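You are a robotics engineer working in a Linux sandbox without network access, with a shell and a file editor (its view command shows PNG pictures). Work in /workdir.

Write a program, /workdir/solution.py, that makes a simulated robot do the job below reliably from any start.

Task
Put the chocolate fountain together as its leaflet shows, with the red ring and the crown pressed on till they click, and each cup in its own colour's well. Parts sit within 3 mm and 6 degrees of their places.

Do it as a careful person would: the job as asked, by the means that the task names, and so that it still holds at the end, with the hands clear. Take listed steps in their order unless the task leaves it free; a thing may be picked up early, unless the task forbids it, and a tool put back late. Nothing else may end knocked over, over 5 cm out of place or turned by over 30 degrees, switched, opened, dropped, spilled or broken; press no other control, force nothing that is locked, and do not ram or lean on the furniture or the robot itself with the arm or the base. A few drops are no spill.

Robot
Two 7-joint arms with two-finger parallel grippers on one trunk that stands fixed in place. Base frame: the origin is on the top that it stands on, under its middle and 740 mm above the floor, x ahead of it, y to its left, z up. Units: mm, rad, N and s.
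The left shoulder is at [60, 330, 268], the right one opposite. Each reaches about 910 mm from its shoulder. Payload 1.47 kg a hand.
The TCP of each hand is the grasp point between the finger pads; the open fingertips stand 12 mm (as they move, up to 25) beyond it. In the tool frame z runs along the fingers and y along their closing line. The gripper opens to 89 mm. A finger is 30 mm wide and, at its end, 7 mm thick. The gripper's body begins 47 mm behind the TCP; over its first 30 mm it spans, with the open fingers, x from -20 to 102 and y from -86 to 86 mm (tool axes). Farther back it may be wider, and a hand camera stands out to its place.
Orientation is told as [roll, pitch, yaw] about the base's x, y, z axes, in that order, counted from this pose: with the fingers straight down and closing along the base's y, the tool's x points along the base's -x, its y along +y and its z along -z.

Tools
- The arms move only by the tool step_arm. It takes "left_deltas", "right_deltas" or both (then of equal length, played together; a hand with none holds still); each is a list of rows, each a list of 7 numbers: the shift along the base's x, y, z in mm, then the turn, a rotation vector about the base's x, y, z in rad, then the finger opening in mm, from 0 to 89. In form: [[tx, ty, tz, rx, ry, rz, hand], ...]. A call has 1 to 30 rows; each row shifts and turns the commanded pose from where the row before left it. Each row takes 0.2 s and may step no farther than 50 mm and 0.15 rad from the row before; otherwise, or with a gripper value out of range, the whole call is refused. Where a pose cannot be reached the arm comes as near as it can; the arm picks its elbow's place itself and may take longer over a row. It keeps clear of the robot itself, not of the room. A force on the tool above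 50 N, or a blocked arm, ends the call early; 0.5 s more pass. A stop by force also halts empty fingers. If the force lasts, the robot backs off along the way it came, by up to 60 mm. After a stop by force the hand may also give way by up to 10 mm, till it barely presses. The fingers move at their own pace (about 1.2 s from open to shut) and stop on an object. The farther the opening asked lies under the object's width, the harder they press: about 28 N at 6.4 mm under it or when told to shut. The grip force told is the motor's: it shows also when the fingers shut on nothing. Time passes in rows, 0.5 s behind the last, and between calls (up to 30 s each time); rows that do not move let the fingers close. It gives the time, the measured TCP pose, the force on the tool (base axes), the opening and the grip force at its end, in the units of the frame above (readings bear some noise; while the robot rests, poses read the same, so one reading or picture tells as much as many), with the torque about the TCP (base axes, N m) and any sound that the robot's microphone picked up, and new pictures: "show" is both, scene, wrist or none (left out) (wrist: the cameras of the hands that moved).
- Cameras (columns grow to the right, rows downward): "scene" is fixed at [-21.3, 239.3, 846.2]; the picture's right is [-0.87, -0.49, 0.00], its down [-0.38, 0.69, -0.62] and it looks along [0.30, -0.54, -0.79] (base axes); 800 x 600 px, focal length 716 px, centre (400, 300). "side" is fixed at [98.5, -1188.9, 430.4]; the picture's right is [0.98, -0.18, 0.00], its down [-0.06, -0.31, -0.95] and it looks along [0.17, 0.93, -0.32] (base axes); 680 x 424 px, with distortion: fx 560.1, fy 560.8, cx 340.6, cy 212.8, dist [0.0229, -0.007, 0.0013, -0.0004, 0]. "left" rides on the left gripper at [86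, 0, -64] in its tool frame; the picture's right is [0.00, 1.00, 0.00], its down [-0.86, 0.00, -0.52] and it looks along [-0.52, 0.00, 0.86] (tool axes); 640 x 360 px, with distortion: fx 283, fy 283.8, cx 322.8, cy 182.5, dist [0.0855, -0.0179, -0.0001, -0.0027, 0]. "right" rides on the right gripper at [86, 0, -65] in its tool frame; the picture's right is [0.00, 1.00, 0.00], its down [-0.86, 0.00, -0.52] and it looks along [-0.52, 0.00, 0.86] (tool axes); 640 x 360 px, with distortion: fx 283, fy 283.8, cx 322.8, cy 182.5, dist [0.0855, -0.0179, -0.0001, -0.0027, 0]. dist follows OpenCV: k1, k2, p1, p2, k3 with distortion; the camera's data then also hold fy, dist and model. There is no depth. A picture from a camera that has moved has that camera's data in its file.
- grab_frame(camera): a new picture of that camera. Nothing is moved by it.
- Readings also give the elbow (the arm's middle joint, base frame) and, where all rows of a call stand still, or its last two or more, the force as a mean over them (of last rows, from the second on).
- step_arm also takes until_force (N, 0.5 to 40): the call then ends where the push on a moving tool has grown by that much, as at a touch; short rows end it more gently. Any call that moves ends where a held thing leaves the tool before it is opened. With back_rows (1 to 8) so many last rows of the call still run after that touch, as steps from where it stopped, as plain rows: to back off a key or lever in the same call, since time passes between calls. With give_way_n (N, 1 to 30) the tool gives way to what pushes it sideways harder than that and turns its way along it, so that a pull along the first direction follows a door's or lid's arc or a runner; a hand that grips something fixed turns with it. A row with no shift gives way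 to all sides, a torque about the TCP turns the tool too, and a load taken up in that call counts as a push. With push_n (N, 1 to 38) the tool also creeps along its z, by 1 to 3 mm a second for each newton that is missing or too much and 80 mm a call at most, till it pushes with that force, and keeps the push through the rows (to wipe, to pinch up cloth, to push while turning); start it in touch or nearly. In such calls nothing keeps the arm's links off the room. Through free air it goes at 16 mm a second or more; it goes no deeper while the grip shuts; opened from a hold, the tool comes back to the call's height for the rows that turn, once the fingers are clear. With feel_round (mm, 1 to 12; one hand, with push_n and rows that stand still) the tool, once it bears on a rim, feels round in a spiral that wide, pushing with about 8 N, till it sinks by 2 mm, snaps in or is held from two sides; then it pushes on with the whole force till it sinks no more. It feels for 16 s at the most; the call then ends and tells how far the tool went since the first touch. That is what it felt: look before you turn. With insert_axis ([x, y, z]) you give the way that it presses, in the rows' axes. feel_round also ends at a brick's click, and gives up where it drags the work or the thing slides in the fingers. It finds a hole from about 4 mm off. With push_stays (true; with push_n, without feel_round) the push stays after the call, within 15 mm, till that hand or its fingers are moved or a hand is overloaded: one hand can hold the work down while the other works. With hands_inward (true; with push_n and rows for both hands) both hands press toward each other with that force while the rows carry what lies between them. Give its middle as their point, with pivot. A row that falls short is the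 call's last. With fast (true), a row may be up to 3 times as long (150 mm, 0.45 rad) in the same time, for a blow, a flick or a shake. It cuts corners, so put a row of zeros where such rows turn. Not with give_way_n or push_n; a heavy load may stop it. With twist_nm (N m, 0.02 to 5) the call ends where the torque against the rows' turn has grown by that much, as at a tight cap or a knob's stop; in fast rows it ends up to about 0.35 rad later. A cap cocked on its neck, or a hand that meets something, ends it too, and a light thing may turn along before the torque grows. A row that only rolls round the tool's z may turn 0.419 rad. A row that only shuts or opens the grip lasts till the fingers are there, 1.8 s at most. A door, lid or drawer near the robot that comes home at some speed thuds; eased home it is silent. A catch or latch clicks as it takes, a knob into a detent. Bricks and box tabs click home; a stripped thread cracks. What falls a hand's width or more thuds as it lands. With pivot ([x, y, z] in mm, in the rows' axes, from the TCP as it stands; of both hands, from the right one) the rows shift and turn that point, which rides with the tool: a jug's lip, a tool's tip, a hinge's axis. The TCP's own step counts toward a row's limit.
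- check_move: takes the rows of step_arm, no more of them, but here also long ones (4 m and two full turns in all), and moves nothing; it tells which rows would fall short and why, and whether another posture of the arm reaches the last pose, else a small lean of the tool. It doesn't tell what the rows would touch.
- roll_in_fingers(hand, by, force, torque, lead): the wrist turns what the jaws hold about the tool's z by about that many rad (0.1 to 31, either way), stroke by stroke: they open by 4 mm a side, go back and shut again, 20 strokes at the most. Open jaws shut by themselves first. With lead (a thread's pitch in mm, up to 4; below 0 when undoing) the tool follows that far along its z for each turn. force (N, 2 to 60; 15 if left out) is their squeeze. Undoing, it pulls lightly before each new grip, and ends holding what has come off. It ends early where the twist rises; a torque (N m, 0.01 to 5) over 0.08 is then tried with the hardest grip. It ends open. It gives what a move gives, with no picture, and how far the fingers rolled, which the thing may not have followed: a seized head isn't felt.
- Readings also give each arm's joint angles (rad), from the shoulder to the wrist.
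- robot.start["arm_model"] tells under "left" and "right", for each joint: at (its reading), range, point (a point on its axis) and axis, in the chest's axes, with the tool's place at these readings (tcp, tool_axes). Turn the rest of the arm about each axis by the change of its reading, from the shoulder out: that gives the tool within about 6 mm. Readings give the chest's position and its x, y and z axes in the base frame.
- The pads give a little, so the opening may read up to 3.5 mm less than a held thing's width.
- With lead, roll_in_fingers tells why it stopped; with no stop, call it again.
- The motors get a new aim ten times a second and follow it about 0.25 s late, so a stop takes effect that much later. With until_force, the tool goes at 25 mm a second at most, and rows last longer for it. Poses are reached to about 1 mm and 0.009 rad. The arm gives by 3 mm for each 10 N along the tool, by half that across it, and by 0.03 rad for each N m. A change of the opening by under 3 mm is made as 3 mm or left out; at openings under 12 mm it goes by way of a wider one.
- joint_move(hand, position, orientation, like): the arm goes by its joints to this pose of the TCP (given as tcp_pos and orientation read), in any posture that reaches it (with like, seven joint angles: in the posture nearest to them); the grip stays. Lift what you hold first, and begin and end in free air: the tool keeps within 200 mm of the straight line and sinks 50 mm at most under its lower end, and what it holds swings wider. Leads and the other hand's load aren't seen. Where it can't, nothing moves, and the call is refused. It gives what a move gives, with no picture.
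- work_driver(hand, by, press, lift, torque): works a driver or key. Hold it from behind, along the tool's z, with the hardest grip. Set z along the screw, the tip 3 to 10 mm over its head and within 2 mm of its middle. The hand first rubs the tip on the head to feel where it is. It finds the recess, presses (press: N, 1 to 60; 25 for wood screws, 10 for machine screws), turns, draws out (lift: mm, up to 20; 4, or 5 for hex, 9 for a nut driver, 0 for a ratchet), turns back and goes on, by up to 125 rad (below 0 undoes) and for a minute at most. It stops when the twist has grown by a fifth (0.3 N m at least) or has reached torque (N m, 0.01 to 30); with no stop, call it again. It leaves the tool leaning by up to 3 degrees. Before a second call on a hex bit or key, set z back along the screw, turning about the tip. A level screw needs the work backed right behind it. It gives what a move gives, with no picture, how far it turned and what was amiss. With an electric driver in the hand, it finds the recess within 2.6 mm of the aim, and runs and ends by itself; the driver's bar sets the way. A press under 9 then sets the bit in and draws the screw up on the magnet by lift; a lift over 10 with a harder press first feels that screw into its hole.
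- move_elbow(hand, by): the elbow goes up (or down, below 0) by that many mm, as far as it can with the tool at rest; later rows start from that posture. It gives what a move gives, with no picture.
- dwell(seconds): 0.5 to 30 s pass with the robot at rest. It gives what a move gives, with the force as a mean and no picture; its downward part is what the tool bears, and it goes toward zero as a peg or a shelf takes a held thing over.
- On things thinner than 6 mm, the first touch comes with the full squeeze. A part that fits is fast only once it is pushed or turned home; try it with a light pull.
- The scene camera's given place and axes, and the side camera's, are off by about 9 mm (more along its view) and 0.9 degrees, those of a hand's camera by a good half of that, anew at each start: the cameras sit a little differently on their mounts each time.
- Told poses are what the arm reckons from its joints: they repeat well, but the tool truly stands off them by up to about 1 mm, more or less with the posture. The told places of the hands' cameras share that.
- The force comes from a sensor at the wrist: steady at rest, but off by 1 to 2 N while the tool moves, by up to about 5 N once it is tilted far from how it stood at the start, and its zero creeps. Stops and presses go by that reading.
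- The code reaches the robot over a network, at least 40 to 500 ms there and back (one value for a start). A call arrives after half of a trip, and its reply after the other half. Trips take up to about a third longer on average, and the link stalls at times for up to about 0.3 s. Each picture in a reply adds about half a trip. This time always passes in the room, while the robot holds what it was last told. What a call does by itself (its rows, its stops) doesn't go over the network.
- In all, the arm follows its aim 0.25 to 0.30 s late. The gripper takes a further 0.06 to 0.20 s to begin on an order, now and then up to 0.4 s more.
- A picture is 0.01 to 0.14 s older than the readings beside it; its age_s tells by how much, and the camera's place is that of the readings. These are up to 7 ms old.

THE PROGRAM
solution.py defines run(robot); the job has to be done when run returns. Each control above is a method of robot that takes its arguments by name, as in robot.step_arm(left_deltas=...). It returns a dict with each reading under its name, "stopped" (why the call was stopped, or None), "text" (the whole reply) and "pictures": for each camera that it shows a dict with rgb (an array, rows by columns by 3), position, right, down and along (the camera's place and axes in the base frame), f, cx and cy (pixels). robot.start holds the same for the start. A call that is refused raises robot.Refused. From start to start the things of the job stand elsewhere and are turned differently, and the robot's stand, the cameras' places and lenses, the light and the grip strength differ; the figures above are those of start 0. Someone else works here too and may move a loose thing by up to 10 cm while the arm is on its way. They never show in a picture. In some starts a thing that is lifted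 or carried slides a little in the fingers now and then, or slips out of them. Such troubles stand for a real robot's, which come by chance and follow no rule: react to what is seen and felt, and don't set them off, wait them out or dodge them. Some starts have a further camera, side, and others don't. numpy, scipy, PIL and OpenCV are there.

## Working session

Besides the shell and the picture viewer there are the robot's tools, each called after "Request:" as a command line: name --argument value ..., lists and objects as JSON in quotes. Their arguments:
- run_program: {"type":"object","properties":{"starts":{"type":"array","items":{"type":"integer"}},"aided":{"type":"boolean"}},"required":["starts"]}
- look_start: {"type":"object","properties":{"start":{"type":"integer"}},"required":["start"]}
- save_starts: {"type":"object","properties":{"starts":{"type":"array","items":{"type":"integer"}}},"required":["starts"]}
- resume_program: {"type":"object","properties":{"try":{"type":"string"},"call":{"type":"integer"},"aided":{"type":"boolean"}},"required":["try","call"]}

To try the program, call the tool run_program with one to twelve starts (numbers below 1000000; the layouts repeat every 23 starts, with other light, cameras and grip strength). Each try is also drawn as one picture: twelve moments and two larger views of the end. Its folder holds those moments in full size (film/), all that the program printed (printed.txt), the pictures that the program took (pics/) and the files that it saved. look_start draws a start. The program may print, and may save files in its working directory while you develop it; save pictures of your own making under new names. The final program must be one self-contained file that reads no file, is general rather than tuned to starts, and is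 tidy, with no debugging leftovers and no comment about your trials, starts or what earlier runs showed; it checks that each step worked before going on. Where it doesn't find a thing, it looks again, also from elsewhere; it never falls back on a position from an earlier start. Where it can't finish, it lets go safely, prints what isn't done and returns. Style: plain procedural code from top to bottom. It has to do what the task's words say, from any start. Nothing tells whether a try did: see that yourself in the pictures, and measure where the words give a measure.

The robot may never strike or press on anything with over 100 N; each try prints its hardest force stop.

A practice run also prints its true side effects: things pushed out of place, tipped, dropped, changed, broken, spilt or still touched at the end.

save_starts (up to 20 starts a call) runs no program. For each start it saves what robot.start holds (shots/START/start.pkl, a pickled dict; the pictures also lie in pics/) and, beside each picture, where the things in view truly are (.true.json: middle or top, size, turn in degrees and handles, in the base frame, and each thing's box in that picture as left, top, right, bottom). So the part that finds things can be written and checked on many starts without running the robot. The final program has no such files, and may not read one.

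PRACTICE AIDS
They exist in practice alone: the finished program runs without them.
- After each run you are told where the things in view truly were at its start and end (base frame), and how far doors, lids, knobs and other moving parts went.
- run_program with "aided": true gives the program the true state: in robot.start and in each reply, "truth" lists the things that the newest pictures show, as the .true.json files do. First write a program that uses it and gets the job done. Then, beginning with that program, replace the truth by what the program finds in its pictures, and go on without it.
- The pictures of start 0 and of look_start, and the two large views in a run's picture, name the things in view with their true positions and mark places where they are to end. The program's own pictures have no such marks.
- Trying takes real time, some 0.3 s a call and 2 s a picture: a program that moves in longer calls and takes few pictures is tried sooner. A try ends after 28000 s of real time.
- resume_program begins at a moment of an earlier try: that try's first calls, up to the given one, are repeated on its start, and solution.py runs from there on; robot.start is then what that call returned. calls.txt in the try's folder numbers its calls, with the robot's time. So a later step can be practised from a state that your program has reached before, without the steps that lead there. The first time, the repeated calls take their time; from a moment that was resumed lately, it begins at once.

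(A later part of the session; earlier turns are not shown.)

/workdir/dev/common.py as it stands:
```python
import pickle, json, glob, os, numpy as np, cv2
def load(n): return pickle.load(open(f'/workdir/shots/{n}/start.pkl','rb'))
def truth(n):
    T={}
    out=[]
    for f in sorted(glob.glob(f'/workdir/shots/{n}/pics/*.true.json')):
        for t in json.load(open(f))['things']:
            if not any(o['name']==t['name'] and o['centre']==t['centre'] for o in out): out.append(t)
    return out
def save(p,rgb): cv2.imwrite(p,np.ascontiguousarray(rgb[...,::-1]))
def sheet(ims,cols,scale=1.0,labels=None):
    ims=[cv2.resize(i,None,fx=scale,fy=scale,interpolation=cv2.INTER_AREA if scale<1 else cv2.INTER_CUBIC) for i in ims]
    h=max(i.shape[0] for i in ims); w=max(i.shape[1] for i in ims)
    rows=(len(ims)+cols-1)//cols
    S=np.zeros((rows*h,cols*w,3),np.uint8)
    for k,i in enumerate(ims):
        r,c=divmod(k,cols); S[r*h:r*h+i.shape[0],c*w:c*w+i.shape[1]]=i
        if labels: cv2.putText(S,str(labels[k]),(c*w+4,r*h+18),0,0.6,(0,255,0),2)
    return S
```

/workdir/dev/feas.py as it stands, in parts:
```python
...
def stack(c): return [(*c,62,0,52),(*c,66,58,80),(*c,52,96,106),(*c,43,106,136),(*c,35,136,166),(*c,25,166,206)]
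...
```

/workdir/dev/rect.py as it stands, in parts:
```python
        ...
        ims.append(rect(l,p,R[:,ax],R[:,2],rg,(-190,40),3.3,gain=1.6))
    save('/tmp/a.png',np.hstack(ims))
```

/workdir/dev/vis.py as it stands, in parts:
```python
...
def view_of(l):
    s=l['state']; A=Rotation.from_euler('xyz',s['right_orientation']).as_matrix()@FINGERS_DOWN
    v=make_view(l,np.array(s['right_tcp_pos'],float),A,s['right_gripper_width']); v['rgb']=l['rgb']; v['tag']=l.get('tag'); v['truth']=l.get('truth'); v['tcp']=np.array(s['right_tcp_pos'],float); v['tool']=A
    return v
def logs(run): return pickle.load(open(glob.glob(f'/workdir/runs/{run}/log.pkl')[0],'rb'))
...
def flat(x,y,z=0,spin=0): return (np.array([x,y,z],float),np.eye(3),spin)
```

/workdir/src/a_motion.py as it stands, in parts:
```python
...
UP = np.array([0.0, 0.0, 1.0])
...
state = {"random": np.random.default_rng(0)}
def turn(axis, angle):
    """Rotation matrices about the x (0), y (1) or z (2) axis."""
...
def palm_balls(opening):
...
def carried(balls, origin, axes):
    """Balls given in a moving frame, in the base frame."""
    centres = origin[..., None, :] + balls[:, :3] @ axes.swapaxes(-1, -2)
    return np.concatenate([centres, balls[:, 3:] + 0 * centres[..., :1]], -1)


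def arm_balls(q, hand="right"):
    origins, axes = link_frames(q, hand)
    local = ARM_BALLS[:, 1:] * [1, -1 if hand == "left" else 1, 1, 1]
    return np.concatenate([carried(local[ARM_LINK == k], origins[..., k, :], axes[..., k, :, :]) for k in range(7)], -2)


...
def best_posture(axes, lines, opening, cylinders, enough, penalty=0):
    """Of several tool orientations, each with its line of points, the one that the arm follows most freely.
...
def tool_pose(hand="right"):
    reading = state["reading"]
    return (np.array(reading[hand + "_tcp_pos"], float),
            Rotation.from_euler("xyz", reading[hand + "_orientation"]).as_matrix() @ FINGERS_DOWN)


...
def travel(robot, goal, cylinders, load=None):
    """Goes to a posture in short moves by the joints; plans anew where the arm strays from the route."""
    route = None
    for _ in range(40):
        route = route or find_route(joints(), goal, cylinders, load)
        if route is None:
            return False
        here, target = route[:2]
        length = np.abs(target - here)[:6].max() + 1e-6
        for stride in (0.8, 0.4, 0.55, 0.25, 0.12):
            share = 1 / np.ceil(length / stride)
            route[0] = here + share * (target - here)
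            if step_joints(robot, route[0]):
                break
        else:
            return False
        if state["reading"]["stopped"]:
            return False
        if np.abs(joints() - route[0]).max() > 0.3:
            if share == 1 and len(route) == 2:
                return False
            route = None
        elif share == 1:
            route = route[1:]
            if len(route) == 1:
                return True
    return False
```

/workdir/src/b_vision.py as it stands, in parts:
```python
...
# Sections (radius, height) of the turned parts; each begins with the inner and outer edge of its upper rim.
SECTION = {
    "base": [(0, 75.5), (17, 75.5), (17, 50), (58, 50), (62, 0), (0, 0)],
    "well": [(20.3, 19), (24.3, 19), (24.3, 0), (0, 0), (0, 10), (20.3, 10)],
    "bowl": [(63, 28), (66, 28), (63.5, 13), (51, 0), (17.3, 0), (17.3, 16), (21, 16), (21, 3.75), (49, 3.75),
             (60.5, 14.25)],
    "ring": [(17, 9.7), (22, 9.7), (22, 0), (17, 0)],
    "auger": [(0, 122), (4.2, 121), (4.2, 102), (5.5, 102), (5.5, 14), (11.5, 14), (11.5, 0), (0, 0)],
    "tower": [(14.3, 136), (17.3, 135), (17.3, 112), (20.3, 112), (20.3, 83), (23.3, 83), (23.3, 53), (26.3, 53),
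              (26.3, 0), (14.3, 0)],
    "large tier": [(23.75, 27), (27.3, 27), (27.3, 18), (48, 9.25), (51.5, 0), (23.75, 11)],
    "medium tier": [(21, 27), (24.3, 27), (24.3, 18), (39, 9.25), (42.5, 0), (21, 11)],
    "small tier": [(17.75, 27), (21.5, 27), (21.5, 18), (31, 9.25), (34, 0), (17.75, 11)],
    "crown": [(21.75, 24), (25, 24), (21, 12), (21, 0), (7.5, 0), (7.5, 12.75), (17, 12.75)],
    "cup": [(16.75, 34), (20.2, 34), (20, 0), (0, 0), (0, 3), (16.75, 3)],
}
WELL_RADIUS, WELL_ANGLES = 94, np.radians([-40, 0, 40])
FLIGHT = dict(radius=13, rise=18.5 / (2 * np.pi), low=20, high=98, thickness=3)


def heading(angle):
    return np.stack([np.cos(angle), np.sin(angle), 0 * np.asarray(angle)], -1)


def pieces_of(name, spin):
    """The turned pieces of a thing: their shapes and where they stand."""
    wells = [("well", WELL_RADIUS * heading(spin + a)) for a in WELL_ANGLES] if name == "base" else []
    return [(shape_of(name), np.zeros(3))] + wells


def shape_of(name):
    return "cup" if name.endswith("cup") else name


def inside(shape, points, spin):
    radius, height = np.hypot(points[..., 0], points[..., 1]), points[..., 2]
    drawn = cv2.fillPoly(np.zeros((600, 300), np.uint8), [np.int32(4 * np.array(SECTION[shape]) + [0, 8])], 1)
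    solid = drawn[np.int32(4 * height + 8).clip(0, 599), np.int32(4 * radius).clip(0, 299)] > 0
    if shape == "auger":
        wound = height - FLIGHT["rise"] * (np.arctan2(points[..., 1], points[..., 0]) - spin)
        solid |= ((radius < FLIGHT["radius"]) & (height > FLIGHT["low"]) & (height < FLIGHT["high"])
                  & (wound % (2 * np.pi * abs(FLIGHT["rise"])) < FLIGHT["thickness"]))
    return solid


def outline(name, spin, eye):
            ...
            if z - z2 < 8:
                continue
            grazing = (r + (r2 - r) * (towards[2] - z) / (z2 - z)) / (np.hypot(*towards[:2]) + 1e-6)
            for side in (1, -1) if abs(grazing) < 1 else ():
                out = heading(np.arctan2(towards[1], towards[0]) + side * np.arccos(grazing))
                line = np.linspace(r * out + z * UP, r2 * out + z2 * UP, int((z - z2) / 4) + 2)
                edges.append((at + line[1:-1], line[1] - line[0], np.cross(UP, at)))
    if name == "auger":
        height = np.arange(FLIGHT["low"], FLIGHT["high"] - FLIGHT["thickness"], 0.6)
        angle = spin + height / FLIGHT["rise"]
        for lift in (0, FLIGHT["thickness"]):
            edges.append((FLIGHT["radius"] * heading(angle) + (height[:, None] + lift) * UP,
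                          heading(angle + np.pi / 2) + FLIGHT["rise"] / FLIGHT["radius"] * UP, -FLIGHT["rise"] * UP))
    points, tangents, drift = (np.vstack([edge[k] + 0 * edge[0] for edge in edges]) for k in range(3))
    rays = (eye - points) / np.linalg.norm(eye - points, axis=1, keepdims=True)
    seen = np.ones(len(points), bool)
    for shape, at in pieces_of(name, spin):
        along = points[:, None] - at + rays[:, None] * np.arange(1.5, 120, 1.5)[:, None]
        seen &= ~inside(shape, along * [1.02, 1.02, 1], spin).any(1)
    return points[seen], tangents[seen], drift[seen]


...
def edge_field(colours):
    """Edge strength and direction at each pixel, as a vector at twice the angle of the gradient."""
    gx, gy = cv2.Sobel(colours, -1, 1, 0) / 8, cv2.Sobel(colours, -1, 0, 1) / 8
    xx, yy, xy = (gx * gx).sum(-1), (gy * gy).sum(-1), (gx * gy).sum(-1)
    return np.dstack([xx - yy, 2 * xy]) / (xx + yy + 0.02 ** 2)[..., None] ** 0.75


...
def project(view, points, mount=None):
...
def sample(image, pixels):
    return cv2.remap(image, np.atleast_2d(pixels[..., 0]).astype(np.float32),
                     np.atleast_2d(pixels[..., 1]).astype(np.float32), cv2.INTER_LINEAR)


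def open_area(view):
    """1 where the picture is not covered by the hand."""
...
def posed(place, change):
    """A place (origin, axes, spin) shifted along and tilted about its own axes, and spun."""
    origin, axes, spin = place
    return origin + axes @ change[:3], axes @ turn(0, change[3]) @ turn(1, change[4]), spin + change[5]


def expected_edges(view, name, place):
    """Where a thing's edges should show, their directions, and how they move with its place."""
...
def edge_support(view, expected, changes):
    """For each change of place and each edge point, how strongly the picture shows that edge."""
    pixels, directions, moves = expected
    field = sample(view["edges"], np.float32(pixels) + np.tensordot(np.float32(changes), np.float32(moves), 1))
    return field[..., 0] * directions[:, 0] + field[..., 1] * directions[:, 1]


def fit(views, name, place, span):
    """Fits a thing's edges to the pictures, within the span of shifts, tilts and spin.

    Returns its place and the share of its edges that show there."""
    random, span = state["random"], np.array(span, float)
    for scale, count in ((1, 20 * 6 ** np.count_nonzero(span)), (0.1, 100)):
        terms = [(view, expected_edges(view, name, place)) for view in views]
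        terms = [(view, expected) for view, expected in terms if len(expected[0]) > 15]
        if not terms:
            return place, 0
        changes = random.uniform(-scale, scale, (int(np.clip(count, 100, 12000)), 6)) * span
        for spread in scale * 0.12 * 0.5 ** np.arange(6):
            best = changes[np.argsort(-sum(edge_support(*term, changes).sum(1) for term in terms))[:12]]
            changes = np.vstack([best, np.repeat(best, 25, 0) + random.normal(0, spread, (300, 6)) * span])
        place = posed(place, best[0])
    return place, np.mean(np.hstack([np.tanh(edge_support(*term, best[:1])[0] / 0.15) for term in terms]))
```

```bash
cd /workdir && python3 - <<'E'
import re
s=open('src/b_vision.py').read()
a=s.index('SECTION = {'); b=s.index('def heading')
s=s[:a]+'''SECTION = {
    "base": [(17, 75), (17, 50), (58, 50), (62.5, 0), (0, 0), (0, 75)],
    "well": [(20.4, 19), (24.2, 19), (24, 0), (0, 0), (0, 11), (20.3, 11)],
    "bowl": [(63, 28), (66, 28), (63.5, 11.5), (53, 0), (21, 0), (17.2, 4), (17.2, 16), (21, 16), (21, 4), (49, 4),
             (60.5, 14)],
    "ring": [(17.2, 9.5), (22, 9), (21.6, 0), (17.2, 1)],
    "auger": [(4, 122), (4, 102), (5.5, 102), (5.5, 14), (12.5, 14), (12.5, 0), (0, 0), (0, 122)],
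    "tower": [(14.3, 136), (17.3, 135), (17.3, 111), (20.3, 110.5), (20.3, 83), (23.3, 82.5), (23.3, 53), (26.3, 52),
              (26.2, 0), (14.3, 0)],
    "large tier": [(23.9, 27), (27.3, 27), (27.3, 15.5), (48, 9.2), (51.8, 0), (23.9, 12.6)],
    "medium tier": [(20.9, 27), (24.3, 27), (24.3, 15.5), (39, 9.2), (42.8, 0), (20.9, 12.6)],
    "small tier": [(17.9, 27), (21.3, 27), (21.3, 15.5), (31, 9.2), (34.8, 0), (17.9, 12.6)],
    "crown": [(21.8, 24), (24.9, 24), (21, 12), (21, 0), (18, 0), (7.6, 12), (18, 12.5)],
    "cup": [(16.75, 34), (20.1, 34), (20, 0), (0, 0), (0, 6), (16.75, 6)],
}
WELL_RADIUS, WELL_ANGLES = 94, np.radians([-40, 0, 40])
FLIGHT_RADIUS, FLIGHT_PITCH, FLIGHT_THICKNESS, FLIGHT_ENDS = 13.1, 20, 2.2, (17, 98)


'''+s[b:]
s=s.replace('''        wound = height - FLIGHT["rise"] * (np.arctan2(points[..., 1], points[..., 0]) - spin)
        solid |= ((radius < FLIGHT["radius"]) & (height > FLIGHT["low"]) & (height < FLIGHT["high"])
                  & (wound % (2 * np.pi * abs(FLIGHT["rise"])) < FLIGHT["thickness"]))
''','''        wound = height - FLIGHT_PITCH * (np.arctan2(points[..., 1], points[..., 0]) - spin) / (2 * np.pi)
        solid |= (radius < FLIGHT_RADIUS) & (height < FLIGHT_ENDS[1]) & (wound % FLIGHT_PITCH < FLIGHT_THICKNESS)
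''')
s=s.replace('''        height = np.arange(FLIGHT["low"], FLIGHT["high"] - FLIGHT["thickness"], 0.6)
        angle = spin + height / FLIGHT["rise"]
        for lift in (0, FLIGHT["thickness"]):
            edges.append((FLIGHT["radius"] * heading(angle) + (height[:, None] + lift) * UP,
                          heading(angle + np.pi / 2) + FLIGHT["rise"] / FLIGHT["radius"] * UP, -FLIGHT["rise"] * UP))
''','''        height, rise = np.arange(*FLIGHT_ENDS, 0.6), FLIGHT_PITCH / (2 * np.pi)
        angle = spin + height / rise
        for lift in (0, FLIGHT_THICKNESS):
            edges.append((FLIGHT_RADIUS * heading(angle) + (height[:, None] + lift) * UP,
                          heading(angle + np.pi / 2) + rise / FLIGHT_RADIUS * UP, -rise * UP))
''')
a=s.index('    Returns its place and the share')
s=s[:a]+'''    Returns its place and, for each picture, the share of its edges that show there."""
    random, span = state["random"], np.array(span, float)
    for scale, count in ((1, 40 * np.prod(1 + span[:3]) * np.prod(1 + 10 * span[3:]) / 5), (0.1, 100)):
        terms = [(view, expected_edges(view, name, place)) for view in views]
        usable = [(view, expected) for view, expected in terms if len(expected[0]) > 25]
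        if not usable:
            return place, np.zeros(len(views))
        changes = random.uniform(-scale, scale, (int(np.clip(count, 100, 12000)), 6)) * span
        for spread in scale * 0.1 * 0.5 ** np.arange(6):
            best = changes[np.argsort(-sum(edge_support(*term, changes).sum(1) for term in usable))[:10]]
            changes = np.vstack([best, np.repeat(best, 15, 0) + random.normal(0, spread, (150, 6)) * span])
        place = posed(place, best[0])
    return place, np.array([np.tanh(edge_support(view, expected, best[:1]) / 0.15).mean()
                            if len(expected[0]) > 25 else 0 for view, expected in terms])
'''
open('src/b_vision.py','w').write(s)
E
cat >> dev/vis.py <<'E'
SURVEYS=sorted(os.path.basename(p) for p in glob.glob('/workdir/runs/01[89]_start*'))
NAMES={'fountain base':'base','fountain bowl':'bowl','fountain auger':'auger','fountain tower':'tower','large fountain tier':'large tier','medium fountain tier':'medium tier','small fountain tier':'small tier','topping cup':'cup','sealing ring':'ring','fountain crown':'crown','fountain leaflet':'leaflet'}
def truths(L):
    out=[]
    for l in L:
        for t in l['truth'] or []:
            if t['name'] in NAMES and not any(o[0]==NAMES[t['name']] and np.allclose(o[3],t['centre'][:2]) for o in out):
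                c=np.array(t['centre'][:2],float); spin=np.radians(t['yaw']-90)
                out.append((NAMES[t['name']],c-28*heading(spin)[:2] if 'base' in t['name'] else c,spin,c))
    return out
E
cat > /tmp/t3.py <<'E'
import sys; sys.path.insert(0,'/workdir/dev')
from vis import *
state['mount']=np.zeros(6)
for r in SURVEYS:
    L=logs(r); vs=[view_of(l) for l in L]; T=truths(L)
    g=np.stack(np.meshgrid(np.arange(100,430,5),np.arange(-550,100,5),[0]),-1).reshape(-1,3)
    tb=[]
    for v in vs:
        p=project(v,g); m=sample(open_area(v),p)[0]>0.9; tb.append(np.median(sample(v['colours'],p)[0][m],0))
    tb=np.array(tb); table=np.median(tb,0)
    out=[]
    for n,xy,spin,_ in T:
        if n in('cup','ring','tower','base'):
            v=min(vs,key=lambda v:np.linalg.norm((project(v,np.r_[xy,20])-[320,120])*[1,1.5]))
            pl,q=fit([v],n,flat(*xy,0,spin),[15,15,0,0,0,0.05*(n=='base')])
            for shape,at in pieces_of(n,pl[2]):
                rr,z=np.mean(SECTION[shape][:2],0) if shape!='base' else (40,50)
                c=np.median(sample(v['colours'],project(v,pl[0]+at+rr*heading(np.arange(30)*.21)+z*UP))[0],0)-table
                a,b=c[0]-(c[1]+c[2])/2,(c[1]-c[2])*.866
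                out.append((shape,int(np.degrees(np.arctan2(b,a))),round(float(np.hypot(a,b)),1)))
    print(r[9:],np.exp(table).round(),np.ptp(tb[:,1]).round(2),np.ptp(tb[:,0]-tb[:,2]).round(2),' '.join('%s%d/%.1f'%(s[0],h,m) for s,h,m in sorted(out,key=lambda o:(o[0],o[1] if o[0]=='cup' else 0))))
E
python3 /tmp/t3.py
```

```text
23 [120. 123. 116.] 0.15 0.02 b20/0.4 c-17/0.4 c46/0.8 c177/0.5 r4/0.4 t24/0.4 w-17/0.4 w48/0.8 w178/0.6
24 [130. 144. 154.] 0.33 0.56 b19/0.4 c-18/0.4 c49/0.9 c178/0.6 r1/0.7 t18/0.3 w-13/0.4 w48/0.9 w178/0.6
25 [145. 155. 145.] 0.17 0.02 b20/0.4 c-17/0.3 c47/0.7 c178/0.8 r2/0.8 t17/0.3 w-17/0.4 w48/0.9 w177/0.6
26 [132. 142. 145.] 0.13 0.01 b20/0.4 c-16/0.4 c48/1.0 c177/0.5 r1/0.7 t22/0.4 w-16/0.4 w48/1.0 w177/0.7
27 [110. 114. 110.] 0.11 0.02 b21/0.4 c-14/0.4 c48/0.9 c177/0.6 r2/0.8 t18/0.3 w-16/0.4 w46/0.9 w177/0.6
28 [ 95. 109. 111.] 0.18 0.03 b20/0.4 c-18/0.4 c47/1.0 c178/0.7 r1/0.7 t20/0.4 w-16/0.4 w47/1.0 w176/0.5
29 [113. 116. 112.] 0.26 0.01 b20/0.4 c-18/0.3 c48/0.9 c177/0.7 r0/0.5 t18/0.3 w-17/0.4 w-75/0.0 w176/0.5
30 [119. 120. 115.] 0.21 0.02 b20/0.4 c-15/0.4 c47/0.8 c176/0.4 r2/0.5 t20/0.3 w-16/0.4 w47/0.9 w167/0.5
31 [129. 130. 122.] 0.11 0.02 b21/0.4 c-16/0.4 c46/0.7 c177/0.6 r2/0.8 t19/0.4 w-17/0.4 w48/1.0 w178/0.7
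32 [102. 112. 116.] 0.12 0.0 b19/0.4 c-15/0.4 c45/0.7 c177/0.8 r2/0.7 t19/0.3 w-13/0.5 w12/0.1 w173/0.5
33 [113. 126. 129.] 0.1 0.01 b20/0.4 c-15/0.4 c45/0.7 c177/0.5 r1/0.7 t17/0.3 w-16/0.4 w46/0.9 w177/0.6
34 [144. 151. 147.] 0.24 0.02 b19/0.4 c-18/0.4 c49/1.0 c177/0.6 r3/1.0 t22/0.4 w-14/0.4 w48/1.0 w176/0.6
35 [130. 141. 142.] 0.15 0.03 b18/0.4 c-16/0.4 c47/0.8 c178/0.7 r2/0.8 t16/0.3 w-16/0.4 w47/0.9 w177/0.6
36 [116. 116. 111.] 0.15 0.02 b21/0.4 c-18/0.4 c48/0.9 c177/0.5 r3/0.9 t21/0.4 w-17/0.5 w47/1.0 w173/0.5
37 [163. 165. 158.] 0.12 0.03 b19/0.4 c-18/0.4 c48/0.8 c178/0.8 r25/0.0 t19/0.3 w-16/0.4 w47/0.9 w178/0.7
38 [113. 112. 103.] 0.27 0.51 b18/0.2 c-24/0.3 c50/0.8 c179/0.7 r0/0.7 t21/0.2 w-24/0.3 w49/0.7 w179/0.5
39 [121. 124. 124.] 0.16 0.02 b20/0.4 c-15/0.4 c45/0.7 c177/0.6 r3/0.8 t18/0.3 w-14/0.3 w46/0.7 w176/0.5
40 [150. 160. 156.] 0.15 0.01 b20/0.4 c-15/0.4 c47/0.7 c173/0.3 r3/1.0 t19/0.3 w-15/0.4 w49/1.0 w177/0.7
41 [104. 110. 107.] 0.14 0.06 b21/0.4 c-17/0.4 c47/0.7 c177/0.6 r2/0.8 t20/0.2 w-16/0.4 w47/0.8 w175/0.4
42 [121. 126. 118.] 0.17 0.04 b20/0.4 c-17/0.4 c47/0.8 c177/0.5 r2/0.8 t15/0.3 w-17/0.4 w47/0.9 w177/0.6
43 [103. 118. 125.] 0.16 0.01 b19/0.4 c-15/0.4 c48/1.0 c177/0.8 r2/0.8 t19/0.3 w6/0.2 w16/0.2 w37/0.1
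44 [132. 141. 138.] 0.16 0.02 b20/0.4 c-17/0.4 c46/0.7 c178/0.6 r2/0.8 t20/0.2 w-19/0.3 w47/0.7 w177/0.5
45 [116. 121. 119.] 0.14 0.02 b20/0.4 c-17/0.4 c46/0.8 c176/0.4 r2/0.6 t18/0.3 w-18/0.3 w46/0.7 w177/0.5
```

```bash
cd /workdir && cat >> src/b_vision.py <<'E'


# ---------------------------------------------------------------- finding things

TABLE = (-60, 660, -760, 260)
CELL = 1.5
HUES = {"ring": 2, "pink cup": -17, "yellow cup": 47, "teal cup": 177, "base": 20, "tower": 20}
TELLING_EDGES = {"base": (0, 2), "bowl": (0, 1), "ring": (0, 1), "large tier": (0, 1, 3), "medium tier": (0, 1, 3),
                 "small tier": (0, 1, 3), "crown": (0, 1, 5), "cup": (0, 1), "tower": (0, 1), "auger": ()}


def upright(point, spin=0.0):
    return np.array(point, float), np.eye(3), spin


def table_colour(views):
    points = np.stack(np.meshgrid(np.arange(100, 430, 8), np.arange(-550, 100, 8), 0), -1).reshape(-1, 3)
    return np.median(np.vstack([sample(view["colours"], project(view, points))[0][
        sample(open_area(view), project(view, points))[0] > 0.9] for view in views]), 0)


def likeness(colours, name):
    """How nearly each colour has the hue of this thing, from 0 to 1."""
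    red, green, blue = np.moveaxis(colours - state["table colour"], -1, 0)
    a, b = red - (green + blue) / 2, 0.866 * (green - blue)
    off = (np.degrees(np.arctan2(b, a)) - HUES[name] + 180) % 360 - 180
    return np.clip(np.hypot(a, b) / 0.1 - 1, 0, 1) * np.clip(2 - np.abs(off) / (20 if "teal" in name else 7), 0, 1)


def plan_pixels(view, region, height):
    """For each cell of the region, the pixel that shows it at this height."""
    xs, ys = np.arange(region[0], region[1], 8 * CELL), np.arange(region[2], region[3], 8 * CELL)
    coarse = project(view, np.stack(np.meshgrid(xs + 3.5 * CELL, ys + 3.5 * CELL, height), -1)[:, :, 0])
    return cv2.resize(np.float32(coarse), None, fx=8, fy=8)


def ring_kernel(radius, width=1.0):
    """A thin ring of cells that sums to 1, and twice the angle of each cell."""
    x, y = CELL * np.mgrid[-int(radius / CELL + 3):int(radius / CELL + 3) + 1,
                           -int(radius / CELL + 3):int(radius / CELL + 3) + 1][::-1]
    ring = np.exp(-0.5 * ((np.hypot(x, y) - radius) / width) ** 2)
    return np.float32(ring / ring.sum()), np.float32(2 * np.arctan2(y, x))


def evidence(view, name, region):
    """For each cell of the region, how much the picture looks as if the thing stood there."""
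    section, area, terms = SECTION[shape_of(name)], open_area(view), []
    for radius, height in (section[k] for k in TELLING_EDGES[shape_of(name)]):
        pixels = plan_pixels(view, region, height)
        field = edge_field(sample(view["colours"], pixels))
        field *= (sample(area, pixels) / (np.linalg.norm(field, axis=-1) + 0.15))[..., None]
        ring, angle = ring_kernel(radius)
        terms.append(cv2.filter2D(field[..., 0], -1, ring * np.cos(angle))
                     + cv2.filter2D(field[..., 1], -1, ring * np.sin(angle)))
    if name == "auger":
        light = (view["colours"][..., 0] - state["table colour"][0]).clip(-0.1, 0.4)
        contrasts = []
        for height in (25, 45, 65, 85):
            pixels = plan_pixels(view, region, height)
            plan = sample(light, pixels)
            contrast = cv2.filter2D(plan, -1, ring_kernel(5, 3)[0]) - cv2.filter2D(plan, -1, ring_kernel(21, 2)[0])
            contrasts.append(np.tanh(contrast / 0.2) * sample(area, pixels))
        return (np.mean(contrasts, 0) + np.min(contrasts, 0)) / 2
    score = np.mean(terms, 0)
    if name in HUES:
        hue = likeness(view["colours"], name) * area
        rings = {"base": [(40, 50)], "tower": [(15, 20), (15, 60), (15, 100)]}.get(name, [np.mean(section[:2], 0)])
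        score = 0.5 * score + 0.4 * np.min([cv2.filter2D(sample(hue, plan_pixels(view, region, height)), -1,
                                                         ring_kernel(radius)[0]) for radius, height in rings], 0)
    return score


def likely_spots(views, name, region, slack, count):
    """The likeliest points of the table for a thing; the pictures may disagree by the slack."""
    near = cv2.getStructuringElement(cv2.MORPH_ELLIPSE, (2 * int(slack / CELL) + 1,) * 2)
    maps = np.sort([cv2.dilate(evidence(view, name, region), near) for view in views], 0)
    score = cv2.GaussianBlur(maps[-2:].mean(0), (0, 0), 1 + slack / 4)
    spots = []
    for _ in range(count):
        column, row = cv2.minMaxLoc(score)[3]
        spots.append(np.array([region[0] + CELL * column, region[2] + CELL * row, 0]))
        cv2.circle(score, (column, row), 25, -1, -1)
    return spots
E
cat > /tmp/t4.py <<'E'
import sys; sys.path.insert(0,'/workdir/dev')
from vis import *
import time
state['mount']=np.zeros(6)
out={}
for r in SURVEYS:
    L=logs(r); vs=[view_of(l) for l in L]; T=truths(L); state['table colour']=table_colour(vs); t=time.time()
    print(r[9:],end=' ')
    for name in ['base','bowl','ring','auger','tower','large tier','medium tier','small tier','crown','pink cup','yellow cup','teal cup']:
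        S=likely_spots(vs,name,TABLE,9,5); out[r,name]=S
        d=np.array([min([np.hypot(*(s[:2]-x[1])) for x in T if x[0]==shape_of(name)]+[999]) for s in S]); i=np.argmin(d) if d.min()<25 else 9
        print('%s:%s%d'%(name[:2],'' if i==0 else '#%d#'%i,d.min()),end=' ')
    print(round(time.time()-t,1),flush=True)
pickle.dump(out,open('/tmp/spots.pkl','wb'))
E
python3 /tmp/t4.py
```

```text
23 ba:2 bo:1 ri:2 au:3 to:2 la:2 me:1 sm:2 cr:1 pi:0 ye:0 te:0 14.6
24 ba:1 bo:#2#20 ri:#2#3 au:4 to:3 la:2 me:#9#145 sm:#1#2 cr:2 pi:#4#2 ye:#2#2 te:2 15.4
25 ba:2 bo:3 ri:3 au:4 to:7 la:0 me:5 sm:#1#2 cr:#1#1 pi:#4#3 ye:3 te:1 15.8
26 ba:2 bo:2 ri:3 au:5 to:2 la:1 me:5 sm:3 cr:3 pi:#2#1 ye:2 te:#2#1 13.7
27 ba:1 bo:2 ri:1 au:7 to:#1#3 la:1 me:1 sm:1 cr:2 pi:#3#1 ye:#4#1 te:0 13.5
28 ba:0 bo:0 ri:2 au:7 to:7 la:2 me:3 sm:2 cr:1 pi:#3#0 ye:#2#0 te:1 15.4
29 ba:3 bo:2 ri:3 au:4 to:2 la:2 me:1 sm:1 cr:1 pi:#3#2 ye:2 te:#2#2 14.1
30 ba:1 bo:2 ri:2 au:6 to:3 la:1 me:1 sm:3 cr:2 pi:#3#0 ye:0 te:#3#0 13.9
31 ba:3 bo:3 ri:2 au:6 to:2 la:1 me:5 sm:3 cr:1 pi:#3#0 ye:0 te:0 14.0
32 ba:2 bo:4 ri:6 au:6 to:1 la:0 me:3 sm:6 cr:4 pi:#1#1 ye:3 te:#2#3 14.0
33 ba:8 bo:9 ri:12 au:12 to:8 la:6 me:10 sm:10 cr:10 pi:#2#8 ye:#4#5 te:6 15.9
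34 ba:5 bo:5 ri:3 au:7 to:4 la:#9#202 me:3 sm:2 cr:0 pi:1 ye:#4#1 te:#4#1 16.0
35 ba:2 bo:5 ri:3 au:6 to:2 la:5 me:6 sm:3 cr:5 pi:#2#2 ye:3 te:#2#2 15.6
36 ba:6 bo:8 ri:5 au:6 to:2 la:3 me:6 sm:3 cr:2 pi:3 ye:#4#3 te:#3#4 16.1
37 ba:1 bo:4 ri:#9#338 au:4 to:2 la:2 me:2 sm:2 cr:1 pi:#4#1 ye:#3#1 te:1 17.1
38 ba:6 bo:7 ri:4 au:#2#11 to:4 la:3 me:#9#136 sm:3 cr:5 pi:3 ye:#3#4 te:4 15.6
39 ba:2 bo:5 ri:6 au:5 to:4 la:1 me:6 sm:#1#4 cr:5 pi:2 ye:#3#4 te:#3#2 15.2
40 ba:2 bo:3 ri:2 au:#1#6 to:3 la:1 me:2 sm:2 cr:3 pi:2 ye:#3#3 te:3 15.8
41 ba:5 bo:5 ri:1 au:11 to:7 la:1 me:5 sm:5 cr:5 pi:6 ye:#1#8 te:6 15.7
42 ba:3 bo:#2#2 ri:2 au:3 to:0 la:1 me:5 sm:4 cr:3 pi:2 ye:#4#1 te:1 16.2
43 ba:5 bo:3 ri:2 au:6 to:7 la:4 me:3 sm:4 cr:6 pi:#2#5 ye:#3#5 te:5 16.0
44 ba:1 bo:3 ri:3 au:7 to:6 la:8 me:2 sm:1 cr:#1#4 pi:2 ye:#4#1 te:#3#1 16.3
45 ba:3 bo:5 ri:6 au:7 to:2 la:1 me:6 sm:8 cr:4 pi:3 ye:4 te:#4#4 16.3
```

```bash
cd /workdir && cat > /tmp/t5.py <<'E'
import sys; sys.path.insert(0,'/workdir/dev')
from vis import *
state['mount']=np.zeros(6)
r=[s for s in SURVEYS if s.endswith(sys.argv[1])][0]
L=logs(r); vs=[view_of(l) for l in L]; T=truths(L); state['table colour']=table_colour(vs)
ims=[]
for v in vs:
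    p=plan_pixels(v,TABLE,20); im=(sample(v['rgb'],p)*sample(open_area(v),p)[...,None]).astype(np.uint8); ims.append(im)
for name in ('bowl','medium tier','pink cup','auger'):
    near=cv2.getStructuringElement(cv2.MORPH_ELLIPSE,(13,13))
    m=np.sort([cv2.dilate(evidence(v,name,TABLE),near) for v in vs],0)[-2:].mean(0); print(name,m.max())
    ims.append(np.repeat((m.clip(0,1)*255).astype(np.uint8)[...,None],3,2).copy())
for im in ims:
    for n,xy,_,_ in T: cv2.circle(im,(int((xy[0]-TABLE[0])/CELL),int((xy[1]-TABLE[2])/CELL)),3,(0,255,0),-1)
save('/tmp/a.png',sheet(ims,6,0.66))
E
python3 /tmp/t5.py 24
```

```text
bowl 0.5704145
medium tier 0.5785948
pink cup 0.76553863
auger 0.8896948
```

View /tmp/a.png

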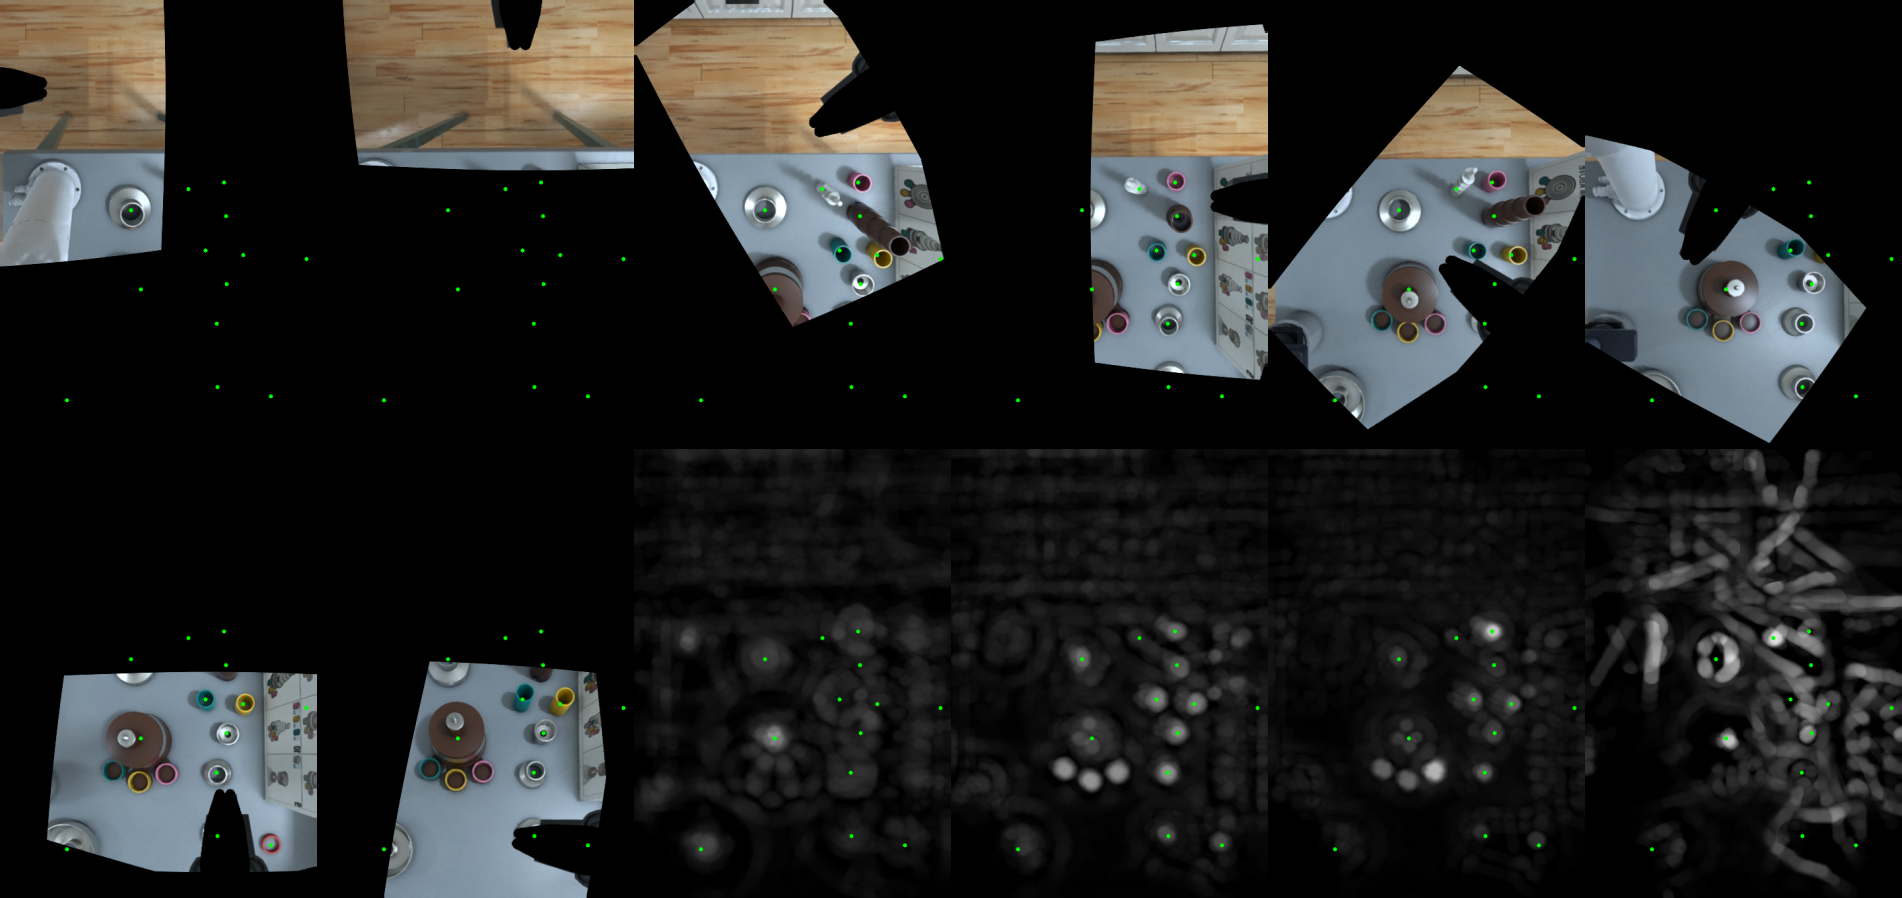

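```bash
cd /workdir && cat > dev/cover.py <<'E'
from vis import *
L=logs('018_start23'); v0=view_of(L[0]); state['mount']=np.zeros(6)
state.update(reading=L[2]['state'],leaflets=[(430,-150,800)]); 
q=L[2]['state']['left_joint angles']; state['left arm']=np.vstack([arm_balls(q,'left'),carried(palm_balls(89),*tool_pose('left'))])[::2]
area=open_area(v0); rel=v0['tool'].T@v0['axes']
G=np.stack(np.meshgrid(np.arange(10,580,20),np.arange(-680,200,20),[25]),-1).reshape(-1,3).astype(float)
G=G[(np.hypot(G[:,0]+20,G[:,1])>110)&(np.hypot(G[:,0]-60,G[:,1]+330)>110)]
cyl=[(-20,0,70,900),(250,-250,900,140)]
C=[]
for x in (60,140,220,300,380,460):
  for y in range(-620,181,80):
    for az in range(0,360,30):
        A=turn(2,np.radians([az]))@turn(1,0.35)@FINGERS_DOWN; eye=np.array([x,y,400.])
        g,i,P=best_posture(A,(eye-A@[86,0,-65])[:,None],0,cyl,25)
        if g<22 or np.abs(P[0,[2,4]]).sum()>2.2: continue
        v=dict(v0,eye=eye,axes=A[0]@rel); ok=np.ones(len(G),bool)
        B=np.vstack([arm_balls(P[0])[ARM_LINK<6],[(-20,0,z,60) for z in range(0,800,50)]])
        for d in ((40,0,0),(-40,0,0),(0,40,0),(0,-40,0),(0,0,0)):
            X=G+d; ok&=sample(area,project(v,X))[0]>0.9
            r=X-eye; n=np.linalg.norm(r,axis=1); u=r/n[:,None]; b=B[:,:3]-eye; t=(u@b.T).clip(0,n[:,None])
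            ok&=((b*b).sum(1)-2*t*(u@b.T)+t*t>B[:,3]**2).all(1)
        ang=np.degrees(np.arctan2(np.hypot(*(G-eye)[:,:2].T),375))
        C.append(((x,y,az),ok*np.clip((52-ang)/20,0,1),P[0]))
print(len(C)); pickle.dump((G,C),open('/tmp/cover.pkl','wb'))
E
cd dev && time python3 cover.py && cat > /tmp/t6.py <<'E'
import pickle,numpy as np
G,C=pickle.load(open('/tmp/cover.pkl','rb')); W=np.array([c[1] for c in C]); Q=np.array([c[2] for c in C]); rng=np.random.default_rng(0)
for n in (9,10,12):
    best=None
    for t in range(12):
        S=list(rng.choice(len(C),n))
        for it in range(5):
            for k in range(n):
                rest=W[S].sum(0)-W[S[k]]; cost=np.exp(-1.3*(rest+W)).mean(1); S[k]=int(np.argmin(cost))
        if best is None or cost.min()<best[0]: best=(cost.min(),list(S))
    S=best[1]; cov=W[S].sum(0)
    from itertools import permutations
    order=[min(S,key=lambda s:C[s][0][1])]
    while len(order)<n: order.append(min([s for s in S if s not in order] or S,key=lambda s:np.abs(Q[s]-Q[order[-1]]).sum()))
    print(n,best[0],np.percentile(cov,[0,1,5,20,50]).round(2),[C[s][0] for s in order]); print(G[cov<1.3][:,:2].tolist()[:20])
E
python3 /tmp/t6.py
```

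```text
606
9 0.025537206716392185 [1.   1.51 2.   2.57 3.  ] [(300, -620, 90), (300, -300, 60), (300, -140, 90), (300, 100, 270), (300, -140, 0), (220, -300, 330), (300, -460, 270), (300, -460, 270), (300, -460, 270)]
[[130.0, -240.0]]
10 0.017296608873633802 [1.19 1.68 2.34 2.95 3.42] [(300, -620, 90), (300, -380, 180), (220, 100, 270), (300, 100, 270), (300, -60, 300), (300, -380, 300), (380, -380, 0), (300, -300, 60), (300, -300, 60), (300, -300, 60)]
[[10.0, -220.0]]
12 0.008339376152182458 [1.56 2.22 2.78 3.4  4.  ] [(300, -620, 90), (220, -620, 90), (460, -380, 150), (300, -60, 180), (300, -300, 60), (300, 100, 270), (300, -60, 300), (300, -380, 300), (300, -380, 0), (300, -380, 0), (300, -380, 0), (300, -380, 0)]
[]
real	0m4.084s
user	0m4.196s
sys	0m0.063s
```

```bash
cd /workdir && python3 - <<'E'
s=open('/tmp/t6.py').read()
s=s.replace("cost=np.exp(-1.3*(rest+W)).mean(1);","X=np.array([c[0][:2] for c in C]); cost=np.exp(-1.3*(rest+W)).mean(1)+(np.linalg.norm(X[:,None]-X[[s for j,s in enumerate(S) if j!=k]],axis=-1).min(1)<100);")
s=s.replace("for n in (9,10,12)","for n in (10,11,12)").replace("range(12):","range(40):")
s+="    print(Q[order].round(1))\n"
open('/tmp/t6.py','w').write(s)
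E
python3 /tmp/t6.py
```

```text
10 0.02117813857575667 [0.66 1.69 2.   2.77 3.21] [(300, -620, 90), (460, -460, 150), (220, 100, 270), (380, 100, 270), (380, -540, 240), (300, -380, 300), (220, -220, 60), (300, 20, 60), (220, -460, 150), (300, -140, 120)]
[[10.0, -220.0]]
[[-0.7 -0.7  0.1  2.5 -0.3  1.2  1.1]
 [-0.2 -0.7 -0.   2.5 -0.1  1.   0.4]
 [ 1.1 -0.5 -0.   2.4  0.2  1.  -0.5]
 [ 0.7 -0.2  0.   2.1  0.3  1.  -1. ]
 [-0.  -0.3 -0.8  2.1  0.1  1.4 -1.8]
 [ 0.2 -0.5 -0.6  2.2 -0.   1.6 -2.4]
 [ 2.  -0.9 -0.8  2.2 -0.5  2.  -2.8]
 [ 0.1  0.7  1.4  1.3 -0.6  2.  -2.8]
 [-0.7 -1.6 -0.1  2.8 -0.   1.6 -0.1]
 [ 1.  -0.4  0.   2.2 -0.3  1.5  2.2]]
11 0.01453448015640431 [1.19 1.74 2.33 3.   3.75] [(300, -620, 90), (300, -300, 60), (220, 100, 270), (300, 180, 270), (380, 100, 270), (300, -60, 300), (300, -460, 270), (220, -540, 270), (220, -380, 330), (220, -220, 60), (380, -380, 0)]
[[10.0, -440.0], [10.0, -220.0]]
[[-0.7 -0.7  0.1  2.5 -0.3  1.2  1.1]
 [ 0.4 -0.4  0.   2.2 -0.2  1.7  2.6]
 [ 1.1 -0.5 -0.   2.4  0.2  1.  -0.5]
 [ 1.2 -0.1 -0.1  2.   0.2  0.9 -0.6]
 [ 0.7 -0.2  0.   2.1  0.3  1.  -1. ]
 [ 0.4 -0.5  0.1  2.3  0.4  1.4 -1.8]
 [-0.  -0.5 -0.7  2.2 -0.   1.6 -2.2]
 [-0.5 -0.4 -0.6  2.1  0.   1.7 -2.6]
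 [ 0.2 -0.6 -0.4  2.3 -0.1  1.8 -2.8]
 [ 2.  -0.9 -0.8  2.2 -0.5  2.  -2.8]
 [ 1.6 -0.6 -1.3  1.8 -0.5  1.9 -2.8]]
12 0.01060536562693206 [1.19 1.95 2.64 3.16 3.99] [(380, -620, 90), (300, -540, 60), (300, -300, 60), (220, -620, 90), (380, -460, 150), (220, 100, 270), (300, 180, 270), (380, 100, 270), (300, -60, 300), (220, -460, 270), (380, -140, 0), (220, -220, 60)]
[[10.0, -220.0]]
[[-0.4 -0.4 -0.   2.3 -0.4  1.1  1.2]
 [-0.3 -0.5  0.   2.3 -0.3  1.4  1.8]
 [ 0.4 -0.4  0.   2.2 -0.2  1.7  2.6]
 [-0.8 -0.9  0.   2.6 -0.3  1.2  0.8]
 [-0.3 -1.  -0.   2.7 -0.1  1.1  0.2]
 [ 1.1 -0.5 -0.   2.4  0.2  1.  -0.5]
 [ 1.2 -0.1 -0.1  2.   0.2  0.9 -0.6]
 [ 0.7 -0.2  0.   2.1  0.3  1.  -1. ]
 [ 0.4 -0.5  0.1  2.3  0.4  1.4 -1.8]
 [-0.4 -0.6 -0.4  2.3 -0.   1.7 -2.4]
 [ 0.3  0.1  0.1  1.7  0.1  1.7 -2.8]
 [ 2.  -0.9 -0.8  2.2 -0.5  2.  -2.8]]
```

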